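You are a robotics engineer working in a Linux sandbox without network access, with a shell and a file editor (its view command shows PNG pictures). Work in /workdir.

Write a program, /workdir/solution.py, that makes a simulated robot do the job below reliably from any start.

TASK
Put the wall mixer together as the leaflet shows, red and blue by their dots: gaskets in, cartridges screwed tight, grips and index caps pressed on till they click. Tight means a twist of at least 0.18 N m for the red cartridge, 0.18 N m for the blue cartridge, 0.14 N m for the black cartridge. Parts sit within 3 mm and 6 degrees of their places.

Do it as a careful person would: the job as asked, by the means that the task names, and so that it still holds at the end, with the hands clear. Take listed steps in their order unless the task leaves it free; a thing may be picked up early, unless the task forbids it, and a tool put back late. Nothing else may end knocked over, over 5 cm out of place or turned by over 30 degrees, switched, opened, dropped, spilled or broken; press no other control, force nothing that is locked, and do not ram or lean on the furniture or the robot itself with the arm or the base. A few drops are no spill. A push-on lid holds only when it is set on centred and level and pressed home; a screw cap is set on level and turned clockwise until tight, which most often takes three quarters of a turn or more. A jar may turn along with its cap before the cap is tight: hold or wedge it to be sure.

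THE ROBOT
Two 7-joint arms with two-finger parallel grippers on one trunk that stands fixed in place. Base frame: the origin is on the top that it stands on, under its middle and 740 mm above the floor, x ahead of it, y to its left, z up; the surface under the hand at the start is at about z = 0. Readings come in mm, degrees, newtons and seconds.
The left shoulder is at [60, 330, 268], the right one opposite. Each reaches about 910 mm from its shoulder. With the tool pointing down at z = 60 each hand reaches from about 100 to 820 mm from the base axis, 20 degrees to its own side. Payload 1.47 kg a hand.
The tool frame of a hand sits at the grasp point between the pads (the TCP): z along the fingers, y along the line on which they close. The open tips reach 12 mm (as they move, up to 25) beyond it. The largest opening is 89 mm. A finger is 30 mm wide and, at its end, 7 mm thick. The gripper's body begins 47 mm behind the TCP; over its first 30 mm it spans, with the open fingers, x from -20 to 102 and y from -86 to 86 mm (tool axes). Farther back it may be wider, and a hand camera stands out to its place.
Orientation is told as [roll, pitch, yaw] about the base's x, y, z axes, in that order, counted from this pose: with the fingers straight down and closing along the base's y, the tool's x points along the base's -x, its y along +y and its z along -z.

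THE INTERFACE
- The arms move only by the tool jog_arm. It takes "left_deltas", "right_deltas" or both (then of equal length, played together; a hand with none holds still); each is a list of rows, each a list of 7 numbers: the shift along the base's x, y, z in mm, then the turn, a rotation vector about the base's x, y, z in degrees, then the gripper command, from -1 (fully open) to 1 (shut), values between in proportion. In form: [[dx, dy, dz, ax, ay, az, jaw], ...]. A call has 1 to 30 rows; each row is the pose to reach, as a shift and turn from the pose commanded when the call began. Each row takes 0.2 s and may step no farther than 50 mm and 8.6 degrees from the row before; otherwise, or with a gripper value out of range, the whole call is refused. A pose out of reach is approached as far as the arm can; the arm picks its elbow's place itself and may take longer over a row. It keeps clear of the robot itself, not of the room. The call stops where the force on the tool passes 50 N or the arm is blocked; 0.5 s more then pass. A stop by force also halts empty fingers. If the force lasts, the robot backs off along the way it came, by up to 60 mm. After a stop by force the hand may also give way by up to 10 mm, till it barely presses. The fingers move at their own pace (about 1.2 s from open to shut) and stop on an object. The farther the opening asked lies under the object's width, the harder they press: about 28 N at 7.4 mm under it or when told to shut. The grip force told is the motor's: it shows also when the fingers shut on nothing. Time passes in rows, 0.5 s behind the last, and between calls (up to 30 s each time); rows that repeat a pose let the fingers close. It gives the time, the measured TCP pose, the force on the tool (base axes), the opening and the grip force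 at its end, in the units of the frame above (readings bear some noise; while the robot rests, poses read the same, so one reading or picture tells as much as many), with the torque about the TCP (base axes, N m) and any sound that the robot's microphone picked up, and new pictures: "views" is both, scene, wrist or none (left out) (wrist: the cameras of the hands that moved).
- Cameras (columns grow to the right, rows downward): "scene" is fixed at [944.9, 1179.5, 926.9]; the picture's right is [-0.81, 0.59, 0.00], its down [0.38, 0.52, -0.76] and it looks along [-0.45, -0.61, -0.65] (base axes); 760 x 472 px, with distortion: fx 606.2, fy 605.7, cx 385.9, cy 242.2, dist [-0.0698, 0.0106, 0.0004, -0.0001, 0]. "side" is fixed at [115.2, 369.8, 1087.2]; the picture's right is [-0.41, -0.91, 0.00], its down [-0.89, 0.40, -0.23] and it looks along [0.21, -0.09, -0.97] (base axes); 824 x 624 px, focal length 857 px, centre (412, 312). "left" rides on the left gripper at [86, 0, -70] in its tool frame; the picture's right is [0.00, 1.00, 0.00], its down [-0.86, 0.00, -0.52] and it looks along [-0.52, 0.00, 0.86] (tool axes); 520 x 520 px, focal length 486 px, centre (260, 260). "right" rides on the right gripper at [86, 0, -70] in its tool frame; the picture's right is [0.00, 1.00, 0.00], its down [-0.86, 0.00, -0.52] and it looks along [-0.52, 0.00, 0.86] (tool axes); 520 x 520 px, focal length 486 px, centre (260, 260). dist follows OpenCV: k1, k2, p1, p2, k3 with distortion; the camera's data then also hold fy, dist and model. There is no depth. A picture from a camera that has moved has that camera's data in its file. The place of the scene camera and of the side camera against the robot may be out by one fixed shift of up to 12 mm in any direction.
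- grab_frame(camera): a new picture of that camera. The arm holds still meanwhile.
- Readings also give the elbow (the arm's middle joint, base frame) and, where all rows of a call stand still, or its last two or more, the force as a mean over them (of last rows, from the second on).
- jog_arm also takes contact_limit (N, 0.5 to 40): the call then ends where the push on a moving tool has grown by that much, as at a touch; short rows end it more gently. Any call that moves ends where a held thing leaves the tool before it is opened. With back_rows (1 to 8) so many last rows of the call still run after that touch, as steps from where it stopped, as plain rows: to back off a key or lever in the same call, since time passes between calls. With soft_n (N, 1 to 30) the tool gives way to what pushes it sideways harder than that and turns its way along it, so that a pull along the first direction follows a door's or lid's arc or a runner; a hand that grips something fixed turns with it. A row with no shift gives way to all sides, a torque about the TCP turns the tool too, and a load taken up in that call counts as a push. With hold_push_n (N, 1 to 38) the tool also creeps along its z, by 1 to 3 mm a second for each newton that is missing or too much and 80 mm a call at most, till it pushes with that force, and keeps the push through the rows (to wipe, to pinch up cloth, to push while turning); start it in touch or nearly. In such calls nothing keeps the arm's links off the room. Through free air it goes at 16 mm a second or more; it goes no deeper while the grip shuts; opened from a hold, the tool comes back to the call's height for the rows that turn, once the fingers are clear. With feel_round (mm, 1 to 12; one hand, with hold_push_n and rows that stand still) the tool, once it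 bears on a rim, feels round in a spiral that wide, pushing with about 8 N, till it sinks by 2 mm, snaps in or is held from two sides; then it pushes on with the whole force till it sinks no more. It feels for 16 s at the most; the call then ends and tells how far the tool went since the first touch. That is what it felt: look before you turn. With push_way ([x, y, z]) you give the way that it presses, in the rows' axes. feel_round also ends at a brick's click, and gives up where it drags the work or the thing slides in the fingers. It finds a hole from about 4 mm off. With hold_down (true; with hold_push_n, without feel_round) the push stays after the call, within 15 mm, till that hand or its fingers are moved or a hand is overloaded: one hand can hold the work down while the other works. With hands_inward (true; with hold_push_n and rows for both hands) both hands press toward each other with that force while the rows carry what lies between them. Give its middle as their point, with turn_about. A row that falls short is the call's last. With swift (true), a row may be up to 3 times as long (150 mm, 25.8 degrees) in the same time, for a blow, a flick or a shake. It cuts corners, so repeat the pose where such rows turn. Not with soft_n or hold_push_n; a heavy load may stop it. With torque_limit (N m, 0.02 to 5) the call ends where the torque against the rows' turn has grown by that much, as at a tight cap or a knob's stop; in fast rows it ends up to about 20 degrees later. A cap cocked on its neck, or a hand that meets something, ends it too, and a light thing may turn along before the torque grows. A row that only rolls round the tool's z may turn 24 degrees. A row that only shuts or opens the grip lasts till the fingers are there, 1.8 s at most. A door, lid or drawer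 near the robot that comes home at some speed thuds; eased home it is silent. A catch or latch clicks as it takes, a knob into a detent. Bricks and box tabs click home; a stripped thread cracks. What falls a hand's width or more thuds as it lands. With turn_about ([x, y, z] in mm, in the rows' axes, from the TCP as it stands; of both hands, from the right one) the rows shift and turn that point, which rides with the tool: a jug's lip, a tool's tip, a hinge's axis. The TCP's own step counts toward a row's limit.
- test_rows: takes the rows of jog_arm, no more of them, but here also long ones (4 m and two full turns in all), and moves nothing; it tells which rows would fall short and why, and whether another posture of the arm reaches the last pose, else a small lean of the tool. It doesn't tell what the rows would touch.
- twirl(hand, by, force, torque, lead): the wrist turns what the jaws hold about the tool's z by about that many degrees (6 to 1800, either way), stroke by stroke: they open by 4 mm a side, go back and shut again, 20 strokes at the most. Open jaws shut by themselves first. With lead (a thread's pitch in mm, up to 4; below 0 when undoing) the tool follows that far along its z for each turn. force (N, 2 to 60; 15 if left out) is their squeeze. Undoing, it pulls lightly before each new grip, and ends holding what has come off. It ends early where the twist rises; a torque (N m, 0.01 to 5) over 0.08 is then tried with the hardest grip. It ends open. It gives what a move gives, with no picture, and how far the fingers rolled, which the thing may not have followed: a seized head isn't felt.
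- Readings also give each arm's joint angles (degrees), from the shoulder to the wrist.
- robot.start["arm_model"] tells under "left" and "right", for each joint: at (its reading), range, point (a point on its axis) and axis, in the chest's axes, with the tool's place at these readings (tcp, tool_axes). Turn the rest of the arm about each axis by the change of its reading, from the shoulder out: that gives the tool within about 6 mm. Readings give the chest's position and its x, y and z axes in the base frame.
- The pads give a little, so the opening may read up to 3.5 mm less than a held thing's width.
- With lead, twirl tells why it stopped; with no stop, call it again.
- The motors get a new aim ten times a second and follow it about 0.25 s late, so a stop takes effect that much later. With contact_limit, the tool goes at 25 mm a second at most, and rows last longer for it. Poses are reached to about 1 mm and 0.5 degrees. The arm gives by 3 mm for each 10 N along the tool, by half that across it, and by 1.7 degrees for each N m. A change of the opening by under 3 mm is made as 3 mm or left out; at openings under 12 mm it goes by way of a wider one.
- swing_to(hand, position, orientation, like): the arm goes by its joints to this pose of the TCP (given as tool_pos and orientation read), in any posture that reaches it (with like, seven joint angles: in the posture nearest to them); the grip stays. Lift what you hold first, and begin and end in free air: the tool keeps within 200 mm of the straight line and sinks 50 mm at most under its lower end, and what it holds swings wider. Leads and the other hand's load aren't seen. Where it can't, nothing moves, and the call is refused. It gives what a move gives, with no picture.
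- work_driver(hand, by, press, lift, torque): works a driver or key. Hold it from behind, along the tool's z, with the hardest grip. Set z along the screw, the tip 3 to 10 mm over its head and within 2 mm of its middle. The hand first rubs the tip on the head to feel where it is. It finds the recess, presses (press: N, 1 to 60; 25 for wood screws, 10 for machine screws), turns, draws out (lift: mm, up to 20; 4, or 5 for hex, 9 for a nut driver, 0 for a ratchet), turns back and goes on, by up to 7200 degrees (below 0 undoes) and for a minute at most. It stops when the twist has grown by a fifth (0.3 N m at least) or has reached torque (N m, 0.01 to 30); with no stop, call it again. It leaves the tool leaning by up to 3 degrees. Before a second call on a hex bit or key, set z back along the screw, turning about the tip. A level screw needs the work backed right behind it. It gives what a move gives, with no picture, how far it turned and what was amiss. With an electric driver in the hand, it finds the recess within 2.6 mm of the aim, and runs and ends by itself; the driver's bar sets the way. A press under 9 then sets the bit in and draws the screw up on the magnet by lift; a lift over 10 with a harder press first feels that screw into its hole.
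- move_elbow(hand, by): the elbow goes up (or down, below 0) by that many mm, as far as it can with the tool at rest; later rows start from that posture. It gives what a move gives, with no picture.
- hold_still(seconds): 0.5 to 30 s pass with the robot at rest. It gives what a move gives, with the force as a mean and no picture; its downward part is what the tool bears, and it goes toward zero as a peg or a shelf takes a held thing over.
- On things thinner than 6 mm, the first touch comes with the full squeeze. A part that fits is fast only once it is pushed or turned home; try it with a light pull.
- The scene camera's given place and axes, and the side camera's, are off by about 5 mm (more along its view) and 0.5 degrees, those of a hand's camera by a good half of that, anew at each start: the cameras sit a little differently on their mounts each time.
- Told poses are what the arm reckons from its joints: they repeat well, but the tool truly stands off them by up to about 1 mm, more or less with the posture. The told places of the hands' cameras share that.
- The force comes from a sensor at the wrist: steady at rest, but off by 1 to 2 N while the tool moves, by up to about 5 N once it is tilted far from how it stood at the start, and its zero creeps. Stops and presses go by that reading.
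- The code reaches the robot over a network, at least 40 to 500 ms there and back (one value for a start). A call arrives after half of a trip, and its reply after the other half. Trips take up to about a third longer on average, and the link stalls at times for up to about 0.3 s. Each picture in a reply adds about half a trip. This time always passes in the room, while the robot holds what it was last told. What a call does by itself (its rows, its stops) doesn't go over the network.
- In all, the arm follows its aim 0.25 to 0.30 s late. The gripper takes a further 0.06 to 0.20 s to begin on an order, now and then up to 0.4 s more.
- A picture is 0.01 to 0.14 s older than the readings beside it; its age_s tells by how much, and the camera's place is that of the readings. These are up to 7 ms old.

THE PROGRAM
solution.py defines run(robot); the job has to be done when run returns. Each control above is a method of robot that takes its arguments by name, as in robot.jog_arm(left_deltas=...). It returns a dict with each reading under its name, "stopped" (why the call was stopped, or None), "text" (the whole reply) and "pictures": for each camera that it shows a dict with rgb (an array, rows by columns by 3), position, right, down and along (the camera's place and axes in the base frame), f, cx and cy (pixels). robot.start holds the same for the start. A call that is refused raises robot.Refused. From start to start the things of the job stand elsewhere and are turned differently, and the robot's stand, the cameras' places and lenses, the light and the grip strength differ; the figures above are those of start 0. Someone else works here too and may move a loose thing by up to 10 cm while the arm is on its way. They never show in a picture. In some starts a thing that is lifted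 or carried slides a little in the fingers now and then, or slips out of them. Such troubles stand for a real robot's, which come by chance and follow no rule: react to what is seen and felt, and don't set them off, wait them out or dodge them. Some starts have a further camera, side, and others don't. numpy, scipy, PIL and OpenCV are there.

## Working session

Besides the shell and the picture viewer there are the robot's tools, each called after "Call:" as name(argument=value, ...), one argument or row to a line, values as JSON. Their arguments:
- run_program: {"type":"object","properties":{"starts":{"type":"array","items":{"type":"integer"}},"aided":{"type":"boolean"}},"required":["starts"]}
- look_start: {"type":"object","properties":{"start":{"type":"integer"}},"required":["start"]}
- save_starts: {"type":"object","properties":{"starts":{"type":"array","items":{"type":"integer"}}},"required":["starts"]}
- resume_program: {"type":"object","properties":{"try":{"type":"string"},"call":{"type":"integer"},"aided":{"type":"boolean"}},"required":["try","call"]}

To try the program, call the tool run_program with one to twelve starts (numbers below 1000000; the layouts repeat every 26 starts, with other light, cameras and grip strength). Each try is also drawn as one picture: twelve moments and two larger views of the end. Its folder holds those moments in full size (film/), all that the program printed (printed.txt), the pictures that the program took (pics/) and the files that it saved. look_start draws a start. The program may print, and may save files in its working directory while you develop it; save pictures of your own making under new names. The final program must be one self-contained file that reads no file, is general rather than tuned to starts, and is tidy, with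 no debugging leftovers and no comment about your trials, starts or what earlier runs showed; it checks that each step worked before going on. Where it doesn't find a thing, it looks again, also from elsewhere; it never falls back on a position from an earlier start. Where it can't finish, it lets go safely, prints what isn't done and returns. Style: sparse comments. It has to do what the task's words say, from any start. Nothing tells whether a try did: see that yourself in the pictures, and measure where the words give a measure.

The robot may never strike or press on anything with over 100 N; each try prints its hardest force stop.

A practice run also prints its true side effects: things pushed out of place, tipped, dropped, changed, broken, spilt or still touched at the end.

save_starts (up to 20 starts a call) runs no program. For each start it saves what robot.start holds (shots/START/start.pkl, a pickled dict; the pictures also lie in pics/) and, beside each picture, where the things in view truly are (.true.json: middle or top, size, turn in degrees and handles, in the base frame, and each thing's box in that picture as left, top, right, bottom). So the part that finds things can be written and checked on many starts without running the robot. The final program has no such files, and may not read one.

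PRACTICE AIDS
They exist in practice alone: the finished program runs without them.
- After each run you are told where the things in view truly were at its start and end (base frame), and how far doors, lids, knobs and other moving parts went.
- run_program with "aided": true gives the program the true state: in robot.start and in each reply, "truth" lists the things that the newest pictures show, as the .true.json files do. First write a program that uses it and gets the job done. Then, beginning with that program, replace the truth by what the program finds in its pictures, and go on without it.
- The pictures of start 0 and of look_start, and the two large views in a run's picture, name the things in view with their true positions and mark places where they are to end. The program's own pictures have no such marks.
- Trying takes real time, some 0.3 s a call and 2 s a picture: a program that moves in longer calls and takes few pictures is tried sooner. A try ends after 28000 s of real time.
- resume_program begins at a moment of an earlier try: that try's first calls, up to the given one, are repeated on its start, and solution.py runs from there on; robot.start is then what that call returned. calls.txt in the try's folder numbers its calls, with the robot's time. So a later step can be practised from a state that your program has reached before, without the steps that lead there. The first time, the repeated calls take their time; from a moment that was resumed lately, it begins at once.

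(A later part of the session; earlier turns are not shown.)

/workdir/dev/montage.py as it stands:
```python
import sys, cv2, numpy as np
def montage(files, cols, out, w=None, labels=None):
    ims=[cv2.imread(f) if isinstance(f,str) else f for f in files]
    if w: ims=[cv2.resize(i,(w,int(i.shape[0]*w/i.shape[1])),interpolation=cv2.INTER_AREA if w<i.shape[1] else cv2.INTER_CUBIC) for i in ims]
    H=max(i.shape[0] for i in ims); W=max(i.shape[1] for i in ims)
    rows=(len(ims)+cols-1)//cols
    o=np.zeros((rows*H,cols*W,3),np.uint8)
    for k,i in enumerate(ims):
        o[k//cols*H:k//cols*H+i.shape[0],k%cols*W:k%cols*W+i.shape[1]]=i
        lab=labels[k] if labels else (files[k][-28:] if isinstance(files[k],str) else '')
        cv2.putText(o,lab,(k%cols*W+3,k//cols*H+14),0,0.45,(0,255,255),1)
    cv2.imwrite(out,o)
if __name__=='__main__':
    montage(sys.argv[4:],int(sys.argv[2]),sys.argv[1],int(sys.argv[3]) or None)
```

```bash
cd /workdir && ls && ls dev runs shots && cat dev/xlib.py && cat dev/vis0.py
```

```text
dev
pics
py
runs
shots
solution.py
start0
tmp
dev:
crop.py
e1.py
e2.py
e3.py
e4.py
e5.py
e6.py
e7.py
e8.py
layout.py
montage.py
vis0.py
xlib.py

runs:
002_start0
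003_start0
004_start0
005_start0
006_start0
007_start0
008_start0
009_start0
009_start4
010_start4
011_start0
012_start0
013_start0
014_start0
015_start0

shots:
0
1
10
11
12
13
14
15
2
3
4
5
6
7
8
9
import numpy as np, cv2, pickle, json
from scipy.spatial.transform import Rotation as Rot
R0=np.diag([-1.,1,-1])
def rpy2R(o): return Rot.from_euler('xyz',o,degrees=True).as_matrix()@R0
def R2rpy(R): return Rot.from_matrix(R@R0).as_euler('xyz',degrees=True)
def Rz(a): return Rot.from_euler('z',a,degrees=True).as_matrix()
CAMP=np.array([86.,0,-70]); CAMR=np.array([[0,1,0],[-.855,0,-.5186],[-.5186,0,.855]]).T
class X:
    def __init__(s,robot):
        s.r=robot; s.last=robot.start; s.jaw={'left':-1,'right':-1}; s.n=0
    def pose(s,h): return np.array(s.last[h+'_tool_pos']),rpy2R(s.last[h+'_orientation'])
    def call(s,name,show=False,**k):
        r=getattr(s.r,name)(**k)
        if show: print('>>',name,{a:b for a,b in k.items() if 'deltas' not in a},'\n'+r['text'])
        if 'left_tool_pos' in r or 'right_tool_pos' in r: s.last={**s.last,**r}
        return r
    def brief(s,h,tag=''):
        r=s.last; print(tag,'t',r['time_s'],r[h+'_tool_pos'],r[h+'_orientation'],'F',r[h+'_ft_force'],'T',r[h+'_torque'],'w',r[h+'_grip_width'],r[h+'_gripper_force'],[l[:150] for l in r['text'].split('\n') if not l.startswith(('left_','right_','chest','time_s')) and 'joints allow' not in l])
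    def move(s,h,p=None,R=None,jaw=None,step=45,show=False,**k):
        if jaw is not None: s.jaw[h]=jaw
        p0,Ra=s.pose(h); p=p0 if p is None else np.array(p,float); R=Ra if R is None else R
        d=p-p0; w=Rot.from_matrix(R@Ra.T).as_rotvec(degrees=True)
        n=int(max(1,np.ceil(np.linalg.norm(d)/step),np.ceil(np.linalg.norm(w)/8)))
        while n>0:
            m=min(n,30)
            rows=[[*(d*(i+1)/n),*(w*(i+1)/n),s.jaw[h]] for i in range(m)]
            r=s.call('jog_arm',show=show,**{h+'_deltas':[[float(v) for v in x] for x in rows]},**k)
            d=d*(1-m/n);w=w*(1-m/n);n-=m
            if r['stopped']: break
        return r
    def width(s,h,w,**k): return s.move(h,jaw=float(np.clip(1-2*w/89,-1,1)),**k)
    def swing(s,h,p,R,**k): return s.call('swing_to',hand=h,position=[float(v) for v in p],orientation=[float(v) for v in R2rpy(R)],**k)
    def campose(s,target,dist,az,el):
        a,e=np.radians([az,el]); al=np.array([np.cos(a)*np.cos(e),np.sin(a)*np.cos(e),-np.sin(e)])
        ri=np.array([-np.sin(a),np.cos(a),0]); C=np.array([ri,np.cross(al,ri),al]).T
        R=Rot.from_matrix(C@CAMR.T).as_matrix(); return np.array(target)-dist*al-R@CAMP,R
    def snap(s,c,name):
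        r=s.call('grab_frame',camera=c); p=r['pictures'][c]
        cv2.imwrite(f'x_{name}.png',p['rgb'][...,::-1]); pickle.dump({'pic':p,'state':{k:v for k,v in s.last.items() if k!='pictures'},'truth':r.get('truth')},open(f'x_{name}.pkl','wb'))
        return r
def tip(w): return 12+np.sqrt(55**2-(w/2-9)**2)-42.04
def down(yaw): return Rz(yaw)@R0
def fine(x,h,p,R,n=2):
    for i in range(n+1):
        x.move(h,p,R)
        if np.linalg.norm(x.pose(h)[0]-p)<.25: break
def rows(x,h,rs,**k): return x.call('jog_arm',**{h+'_deltas':[[float(v) for v in r]+([x.jaw[h]] if len(r)==6 else []) for r in rs]},**k)
MC=np.array([383.45,253.54,0]); MA=-134.95
def seat(k): return MC+Rz(MA)@[78*k,8.5,0]
Z=np.array([0,0,1.])

def tr(x,h,name,*keys):
    r=x.snap(h,name); print('   TRUTH',[(t['name'],t['centre'],t['yaw'],t['tilt'],t['foot_top_z']) for t in r['truth'] if any(k in t['name'] for k in keys) and t['centre'][2]>50])
import sys; sys.path.insert(0,'/workdir/dev')
from xlib import *
from montage import montage
import glob
from scipy.optimize import least_squares
from scipy.ndimage import map_coordinates
class V:
    def __init__(s,f,h='left'):
        d=pickle.load(open(f,'rb')); p=d['pic']; s.rgb=p['rgb']; s.f=p['f']; s.c=np.array([p['cx'],p['cy']])-0.5
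        s.p0=np.array(p['position']); s.R0=Rot.from_matrix(np.array([p['right'],p['down'],p['along']]).T).as_matrix()
        s.tp=np.array(d['state'][h+'_tool_pos']); s.tR=rpy2R(d['state'][h+'_orientation']); s.name=f.split('x_')[-1][:-4]; s.state=d['state']; s.fix(np.zeros(6))
    def fix(s,m): s.p=s.p0+s.R0@m[:3]; s.R=s.R0@Rot.from_rotvec(m[3:6],degrees=True).as_matrix(); return s
    def proj(s,P):
        q=(np.asarray(P)-s.p)@s.R; return q[...,:2]/q[...,2:]*s.f+s.c
    def ray(s,uv): 
        uv=np.asarray(uv,float); return np.concatenate([(uv-s.c)/s.f,np.ones(uv.shape[:-1]+(1,))],-1)@s.R.T
    def hit(s,uv,z):
        d=s.ray(uv); return s.p+d*((z-s.p[2])/d[...,2:])
    def rect(s,c,half,res,ang=0):
        g=np.arange(-half,half+1e-6,res); X,Y=np.meshgrid(g,-g); P=np.stack([X,Y,0*X],-1)@Rz(ang).T+c
        uv=s.proj(P).astype(np.float32); return cv2.remap(s.rgb,uv[...,0],uv[...,1],cv2.INTER_CUBIC)
def circ(c,r,n=48):
    a=np.linspace(0,2*np.pi,n,endpoint=False); return np.asarray(c)+r*np.stack([np.cos(a),np.sin(a),0*a],-1)
def fitcirc(v,c,r,w=3,it=3):
    c=np.array(c,float); im=v.rgb.astype(float)
    for k in range(it):
        a=np.linspace(0,2*np.pi,60,endpoint=False); u=np.stack([np.cos(a),np.sin(a),0*a],-1); t=r+np.linspace(-w,w,61)
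        uv=v.proj(c+u[:,None]*t[None,:,None])
        if uv.min()<0 or uv.max()>519: return None
        g=sum(np.gradient(map_coordinates(im[...,j],[uv[...,1],uv[...,0]],order=3),axis=1)**2 for j in range(3))
        tt=t[g.argmax(1)]
        s=least_squares(lambda x:u[:,:2]@x[:2]+x[2]-tt,[0,0,r],loss='cauchy',f_scale=.2); c[:2]+=s.x[:2]; r=s.x[2]; w=max(w*.6,.8)
    return c,r,np.mean(abs(s.fun)<.35)
def rz_map(vs,centres,rs,zs):
    acc=np.zeros((len(zs),len(rs)));n=0
    a=np.linspace(0,2*np.pi,72,endpoint=False); u=np.stack([np.cos(a),np.sin(a),0*a],-1)
    for v in vs:
        im=cv2.GaussianBlur(np.sqrt(v.rgb.astype(np.float32)),(0,0),.6)
        g=np.sqrt((cv2.Scharr(im,-1,1,0)**2+cv2.Scharr(im,-1,0,1)**2).sum(2))/32; g=g/(g+1.)
        for c in centres:
            q=(np.array(c)+[0,0,zs.mean()]-v.p)@v.R
            if q[2]<50 or q[2]>400 or max(abs(q[:2])+rs.max())/q[2]>.53: continue
            P=np.array(c)+rs[None,:,None,None]*u[None,None]+zs[:,None,None,None]*np.array([0,0,1.])
            uv=v.proj(P); acc+=map_coordinates(g,[uv[...,1],uv[...,0]],order=1).mean(2)/q[2];n+=1
    return acc,n
def peaks(acc,rs,zs,k=10):
    from scipy.ndimage import maximum_filter
    i,j=np.nonzero(acc==maximum_filter(acc,5)); o=np.argsort(-acc[i,j])[:k]
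    return [(round(float(rs[j[q]]),2),round(float(zs[i[q]]),2),round(float(acc[i[q],j[q]]/acc.max()),2)) for q in o]
```

View /workdir/start0/pics/000_scene.png

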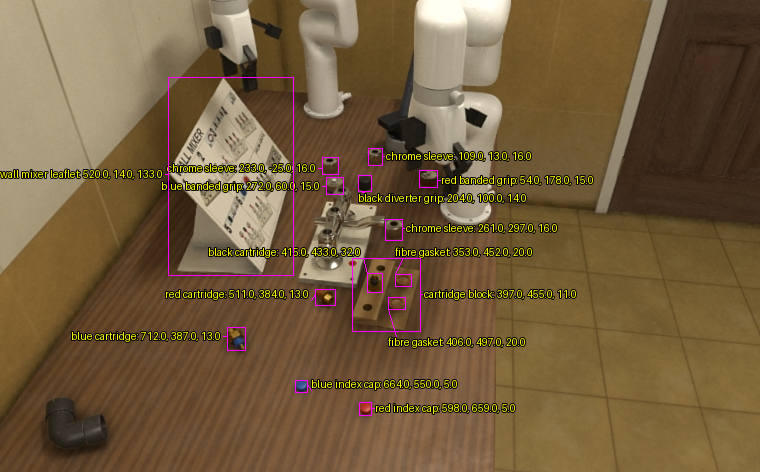

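```bash
cd /workdir && cat dev/layout.py dev/montage.py && cat py && ls tmp shots/1 shots/1/pics && ./py - <<'E'
import pickle,json,numpy as np
for s in range(16):
    d=pickle.load(open(f'shots/{s}/start.pkl','rb'))
    p=d['pictures']['scene']
    pos=np.array(p['position']); al=np.array(p['along']); aim=pos-al*pos[2]/al[2]
    print(s,list(d['pictures']),np.round(pos),np.round(aim[:2]),p['rgb'].shape,round(p['f']),d['left_tool_pos'],d['right_tool_pos'],d['pictures']['left']['rgb'].shape,d['pictures']['left']['f'])
print(json.dumps(d['arm_model']['left']))
print({k:v for k,v in d['pictures']['left'].items() if k!='rgb'})
print({k:v for k,v in d['pictures']['scene'].items() if k!='rgb'})
E
```

```text
import json,glob,pickle,cv2,numpy as np,sys
sys.path.insert(0,'dev')
from montage import montage
def things(s):
    T={}
    for f in glob.glob(f'shots/{s}/pics/*.true.json'):
        for t in json.load(open(f))['things']:
            T[(t['name'],tuple(t.get('centre',t.get('top',[]))))]=t
    return list(T.values())
if __name__=='__main__':
    ims=[]
    S=[int(a) for a in sys.argv[1:]]
    for s in S:
        d=pickle.load(open(f'shots/{s}/start.pkl','rb'))
        im=np.full((260,440,3),60,np.uint8)
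        P=lambda x,y:(int(220-y/4),int(230-x/4))
        for y in(330,-330): 
            cv2.circle(im,P(60,y),16,(255,255,255),1); cv2.circle(im,P(60,y),50,(90,90,90),1);cv2.circle(im,P(60,y),175,(90,90,90),1)
        cv2.circle(im,P(0,0),10,(255,255,255),1)
        T=things(s)
        for t in T:
            n=t['name'];c=(0,0,255) if 'red' in n else (255,100,0) if 'blue' in n else (0,0,0) if 'black' in n else (200,200,200)
            x,y,_=t['centre'];a=np.radians(t['yaw']);sx,sy,_=t['size']
            if 'cartridge' in n and t['tilt']>45: sx=52
            u=np.array([np.cos(a),np.sin(a)]);v=np.array([-u[1],u[0]])
            if 'grip' in n or 'sleeve' in n or 'cap' in n or 'gasket' in n: cv2.circle(im,P(x,y),int(sx/8),c,-1 if 'grip' in n else 1)
            else: cv2.polylines(im,[np.array([P(*(np.array([x,y])+i*u*sx/2+j*v*sy/2)) for i,j in((1,1),(1,-1),(-1,-1),(-1,1))])],True,c,1)
        for h in('left','right'): cv2.drawMarker(im,P(*d[h+'_tool_pos'][:2]),(0,255,0),0,8)
        ims.append(im)
        print(s,len(T),sorted(set(t['name'] for t in T if not any(k in t['name'] for k in('grip','sleeve','cap','gasket','cartridge')))), [(t['tilt']) for t in T if t['tilt']])
    montage(ims,4,'tmp/m.png',labels=[str(s) for s in S])
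import sys, cv2, numpy as np
def montage(files, cols, out, w=None, labels=None):
    ims=[cv2.imread(f) if isinstance(f,str) else f for f in files]
    if w: ims=[cv2.resize(i,(w,int(i.shape[0]*w/i.shape[1])),interpolation=cv2.INTER_AREA if w<i.shape[1] else cv2.INTER_CUBIC) for i in ims]
    H=max(i.shape[0] for i in ims); W=max(i.shape[1] for i in ims)
    rows=(len(ims)+cols-1)//cols
    o=np.zeros((rows*H,cols*W,3),np.uint8)
    for k,i in enumerate(ims):
        o[k//cols*H:k//cols*H+i.shape[0],k%cols*W:k%cols*W+i.shape[1]]=i
        lab=labels[k] if labels else (files[k][-28:] if isinstance(files[k],str) else '')
        cv2.putText(o,lab,(k%cols*W+3,k//cols*H+14),0,0.45,(0,255,255),1)
    cv2.imwrite(out,o)
if __name__=='__main__':
    montage(sys.argv[4:],int(sys.argv[2]),sys.argv[1],int(sys.argv[3]) or None)
#!/bin/bash
cd /workdir; PYTHONPATH=/workdir/dev:/workdir:$PYTHONPATH exec python3 "$@"
shots/1:
pics
start.pkl

shots/1/pics:
000_left.json
000_left.png
000_left.true.json
000_right.json
000_right.png
000_right.true.json
000_scene.json
000_scene.png
000_scene.true.json
000_side.json
000_side.png
000_side.true.json

tmp:
a.py
cal0.pkl
m.png
m2.png
0 ['scene', 'right', 'left', 'side'] [ 945. 1180.  927.] [295. 297.] (472, 760, 3) 606 [360.6, 529.6, 332.0] [462.7, 5.1, 346.3] (520, 520, 3) 485.9
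1 ['scene', 'right', 'left', 'side'] [  -51. -1102.   742.] [ 224. -318.] (472, 760, 3) 588 [461.6, -32.4, 313.9] [550.2, -329.7, 313.2] (520, 520, 3) 485.9
2 ['scene', 'right', 'left', 'side'] [1274. -221.  815.] [ 333. -179.] (472, 760, 3) 606 [390.0, -31.6, 300.6] [412.0, -490.6, 311.2] (520, 520, 3) 485.9
3 ['scene', 'right', 'left', 'side'] [-97. -36. 776.] [ 275. -245.] (472, 760, 3) 404 [318.5, -36.9, 389.4] [69.5, -730.2, 355.7] (520, 520, 3) 485.9
4 ['scene', 'right', 'left', 'side'] [ 910. 1241.  920.] [191. 243.] (472, 760, 3) 606 [355.9, 549.2, 378.6] [462.0, 26.7, 305.7] (520, 520, 3) 485.9
5 ['scene', 'right', 'left', 'side'] [-189. -133.  830.] [453. 244.] (472, 760, 3) 513 [435.8, 477.6, 367.0] [463.0, 7.8, 289.9] (520, 520, 3) 485.9
6 ['scene', 'right', 'left', 'side'] [ 567. -944.  789.] [ 172. -389.] (472, 760, 3) 475 [389.0, -46.3, 336.4] [67.7, -730.2, 308.7] (520, 520, 3) 485.9
7 ['scene', 'right', 'left', 'side'] [ 818. 1074.  649.] [318. 417.] (472, 760, 3) 459 [406.7, 495.6, 294.2] [389.7, 41.6, 312.6] (520, 520, 3) 485.9
8 ['scene', 'right', 'left', 'side'] [ 407. 1188.  650.] [330. 325.] (472, 760, 3) 525 [419.1, 485.3, 294.9] [388.7, 54.5, 306.5] (520, 520, 3) 485.9
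9 ['scene', 'right', 'left', 'side'] [  558. -1065.   680.] [ 150. -415.] (472, 760, 3) 472 [389.3, -45.6, 337.2] [68.0, -730.2, 342.1] (520, 520, 3) 485.9
10 ['scene', 'right', 'left', 'side'] [ 959.  948. 1106.] [246. 308.] (472, 760, 3) 601 [356.7, 532.4, 357.1] [462.3, 20.2, 335.1] (520, 520, 3) 485.9
11 ['scene', 'right', 'left', 'side'] [ 688. 1099.  753.] [332. 347.] (472, 760, 3) 492 [382.0, 435.5, 321.4] [391.3, 22.4, 380.5] (520, 520, 3) 485.9
12 ['scene', 'right', 'left', 'side'] [756. 960. 701.] [287. 342.] (472, 760, 3) 467 [377.0, 513.7, 291.2] [462.3, 10.8, 364.4] (520, 520, 3) 485.9
13 ['scene', 'right', 'left', 'side'] [  433. -1080.   716.] [ 147. -333.] (472, 760, 3) 522 [388.5, -51.4, 288.1] [67.6, -730.2, 283.3] (520, 520, 3) 485.9
14 ['scene', 'right', 'left', 'side'] [ 770. 1120.  784.] [378. 326.] (472, 760, 3) 478 [392.9, 506.6, 341.5] [461.9, 34.1, 347.3] (520, 520, 3) 485.9
15 ['scene', 'right', 'left', 'side'] [ 586. 1316. 1016.] [287. 255.] (472, 760, 3) 606 [386.2, 488.3, 381.2] [462.6, 4.7, 314.8] (520, 520, 3) 485.9
{"at": [-61.93, -24.89, 27.05, 112.72, 11.05, 89.76, 142.89], "range": [[-175.0, 175.0], [-116.0, 118.0], [-175.0, 175.0], [-3.0, 181.0], [-175.0, 175.0], [-95.0, 178.0], [-175.0, 175.0]], "point": [[60.0, 330.0, 0.0], [60.0, 330.0, 0.0], [2.0, 221.2, 265.8], [43.0, 247.4, 285.5], [325.3, 442.5, 360.0], [325.3, 442.5, 360.0], [385.9, 488.3, 262.9]], "axis": [[0.0, 0.0, -1.0], [-0.8824, 0.4706, 0.0], [0.198, 0.3713, -0.9071], [-0.5917, 0.7831, 0.1914], [-0.7973, -0.6036, 0.0047], [-0.6036, 0.7973, -0.0002], [0.0003, 0.0005, 1.0]], "slides": [false, false, false, false, false, false, false], "tcp": [385.8, 488.3, 113.1], "tool_axes": [[-1.0, -0.0002, 0.0003], [-0.0002, 1.0, -0.0005], [-0.0003, -0.0005, -1.0]]}
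{'position': array([297.9, 487.9, 451.5]), 'right': array([ 6.e-04,  1.e+00, -3.e-04]), 'down': array([ 8.558e-01, -3.000e-04,  5.174e-01]), 'along': array([ 5.174e-01, -6.000e-04, -8.558e-01]), 'f': 485.9, 'cx': 260.0, 'cy': 260.0, 'age_s': 0.015}
{'position': array([ 586.4, 1315.8, 1016.2]), 'right': array([-0.9624,  0.2715,  0.    ]), 'down': array([ 0.184 ,  0.6522, -0.7353]), 'along': array([-0.1997, -0.7077, -0.6777]), 'f': 606.2, 'cx': 385.9, 'cy': 242.2, 'fy': 605.7, 'dist': array([-0.0698,  0.0106,  0.0004, -0.0001,  0.    ]), 'model': 'radial', 'age_s': 0.028}
```

```bash
cd /workdir && ./py dev/layout.py 0 1 2 3 4 5 6 7 8 9 10 11 12 13 14 15 && python3 dev/montage.py tmp/m2.png 4 480 $(for s in $(seq 0 15); do echo shots/$s/pics/000_scene.png; done)
```

```text
0 15 ['wall mixer leaflet'] [100, 100]
1 16 ['pipe elbow', 'wall mixer leaflet'] [92, 100, 100]
2 15 ['wall mixer leaflet'] [92, 100, 100]
3 14 [] [100, 100]
4 15 ['wall mixer leaflet'] [100, 100]
5 15 ['wall mixer leaflet'] [100, 93, 100]
6 14 [] [100, 100, 100]
7 15 ['wall mixer leaflet'] [100, 83]
8 15 ['wall mixer leaflet'] [100, 100, 100]
9 14 [] [83, 100, 100]
10 15 ['wall mixer leaflet'] [100, 107]
11 15 ['wall mixer leaflet'] [100, 100]
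12 15 ['wall mixer leaflet'] [100]
13 15 ['wall mixer leaflet'] [100, 100, 100]
14 15 ['wall mixer leaflet'] [100, 100, 100]
15 15 ['wall mixer leaflet'] [100, 100, 100]
```

View /workdir/tmp/m.png

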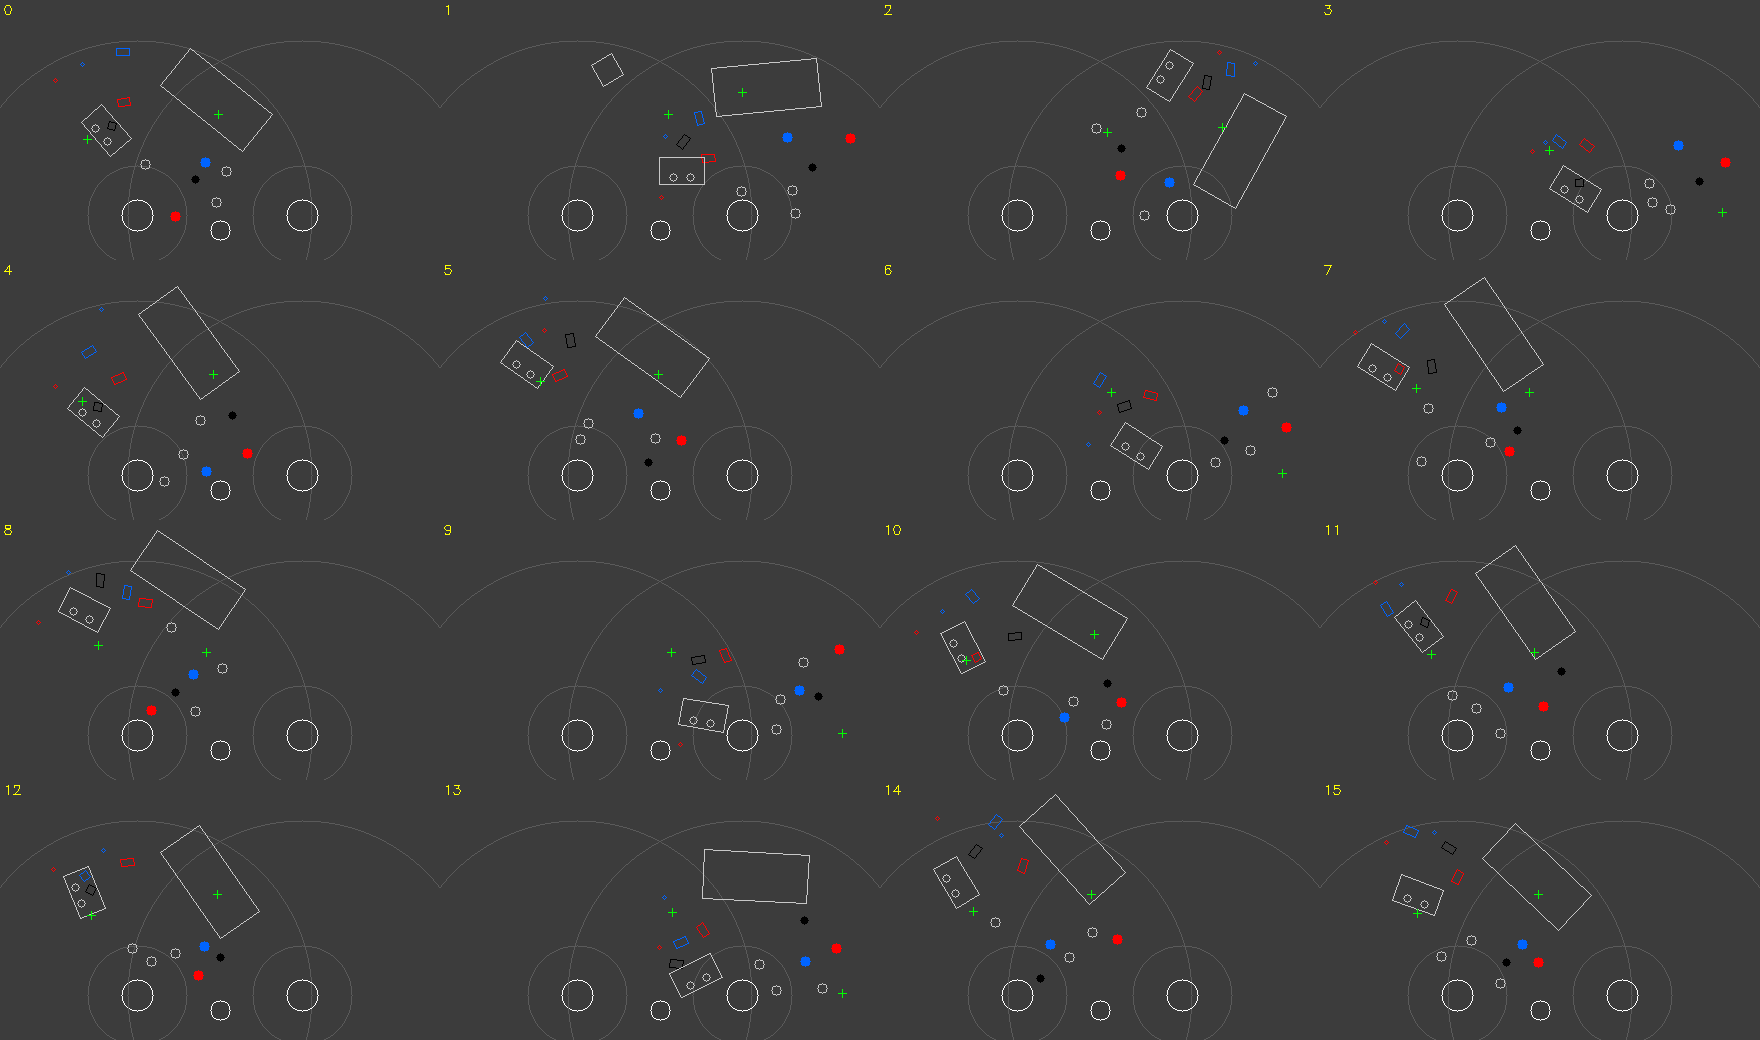

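View /workdir/tmp/m2.png

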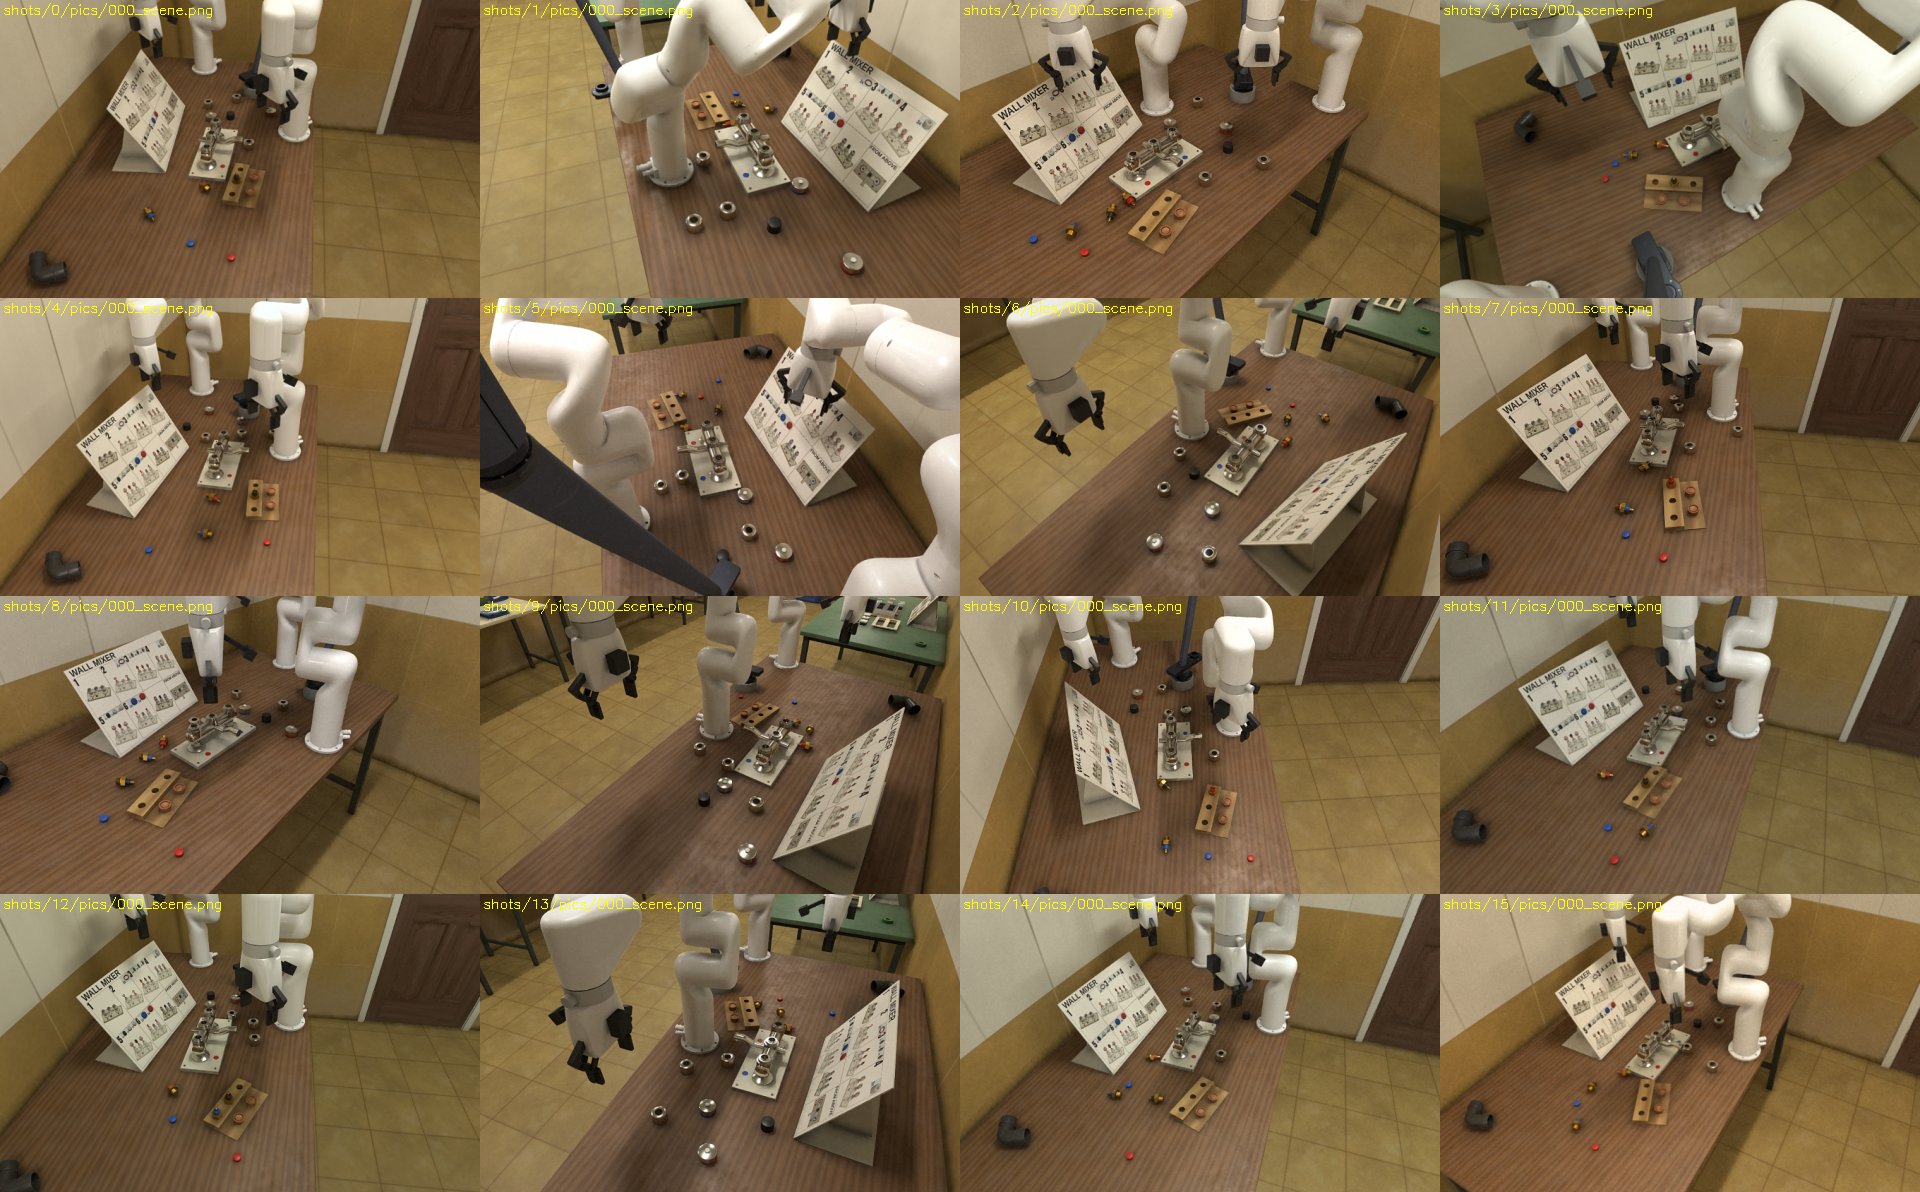

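```bash
cd /workdir && mkdir -p src && cat > tmp/a.py <<'E'
import pickle,cv2,numpy as np
from montage import montage
from scipy.spatial.transform import Rotation as Rot
np.set_printoptions(precision=2,suppress=True,linewidth=150)
for s in (0,3):
  d=pickle.load(open(f'shots/{s}/start.pkl','rb'))
  for h in ('left','right'):
    m=d['arm_model'][h]; P=np.array(m['point']);A=np.array(m['axis']);q=np.array(m['at']);tcp=np.array(m['tcp']);T=np.array(m['tool_axes'])
    for i in range(7):
        R=Rot.from_rotvec(-q[i]*A[i]/np.linalg.norm(A[i]),degrees=True).as_matrix()
        P[i+1:]=(P[i+1:]-P[i])@R.T+P[i];A[i+1:]=A[i+1:]@R.T;tcp=R@(tcp-P[i])+P[i];T=T@R.T
    print(s,h,P.round(1).tolist(),A.round(3).tolist(),tcp,T.round(3).tolist())
ims=[]
for s,box in((6,(0,0,400,300)),(13,(20,0,420,300)),(2,(60,0,460,300)),(8,(240,0,640,300)),(5,(0,20,400,320)),(1,(150,20,550,320))):
    im=cv2.imread(f'shots/{s}/pics/000_scene.png')[box[1]:box[3],box[0]:box[2]];ims.append(im)
montage(ims,3,'tmp/m.png',620)
E
./py tmp/a.py
```

```text
0 left [[60.0, 330.0, 0.0], [60.0, 330.0, 0.0], [60.0, 330.0, 293.1], [112.5, 330.0, 293.0], [35.0, 330.0, 635.4], [35.0, 330.0, 635.4], [-41.0, 330.1, 732.4]] [[0.0, 0.0, -1.0], [-0.0, 1.0, 0.0], [0.0, 0.0, -1.0], [0.0, 1.0, -0.0], [0.0, -0.0, -1.0], [0.0, 1.0, -0.0], [0.0, -0.0, -1.0]] [-41.02 330.16 882.22] [[-1.0, 0.0, -0.0], [-0.0, -1.0, 0.0], [-0.0, 0.0, 1.0]]
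0 right [[60.0, -330.0, 0.0], [60.0, -330.0, 0.0], [60.0, -330.0, 293.1], [112.5, -330.0, 293.1], [35.0, -330.0, 635.5], [35.0, -330.0, 635.5], [-41.0, -330.0, 732.5]] [[0.0, 0.0, 1.0], [0.0, 1.0, 0.0], [0.0, 0.0, 1.0], [-0.0, 1.0, -0.0], [-0.0, 0.0, 1.0], [-0.0, 1.0, -0.0], [0.0, 0.0, 1.0]] [ -40.97 -329.96  882.34] [[-1.0, -0.0, 0.0], [0.0, -1.0, 0.0], [0.0, 0.0, 1.0]]
3 left [[60.0, 330.0, 0.0], [60.0, 330.0, 0.0], [60.0, 330.0, 293.0], [112.5, 330.0, 293.1], [35.0, 330.0, 635.6], [35.0, 330.0, 635.6], [-41.0, 330.0, 732.5]] [[0.0, 0.0, -1.0], [-0.0, 1.0, 0.0], [0.0, -0.0, -1.0], [-0.0, 1.0, -0.0], [0.0, -0.0, -1.0], [-0.0, 1.0, 0.0], [0.0, 0.0, -1.0]] [-41.   330.07 882.35] [[-1.0, -0.0, -0.0], [0.0, -1.0, -0.0], [-0.0, -0.0, 1.0]]
3 right [[60.0, -330.0, 0.0], [60.0, -330.0, 0.0], [60.1, -330.0, 293.1], [112.5, -330.0, 293.0], [35.0, -330.0, 635.6], [35.0, -330.0, 635.6], [-41.0, -330.0, 732.5]] [[0.0, 0.0, 1.0], [0.0, 1.0, 0.0], [0.0, -0.0, 1.0], [0.0, 1.0, 0.0], [-0.0, -0.0, 1.0], [0.0, 1.0, -0.0], [0.0, -0.0, 1.0]] [ -41.02 -329.95  882.35] [[-1.0, 0.0, 0.0], [-0.0, -1.0, -0.0], [0.0, -0.0, 1.0]]
```

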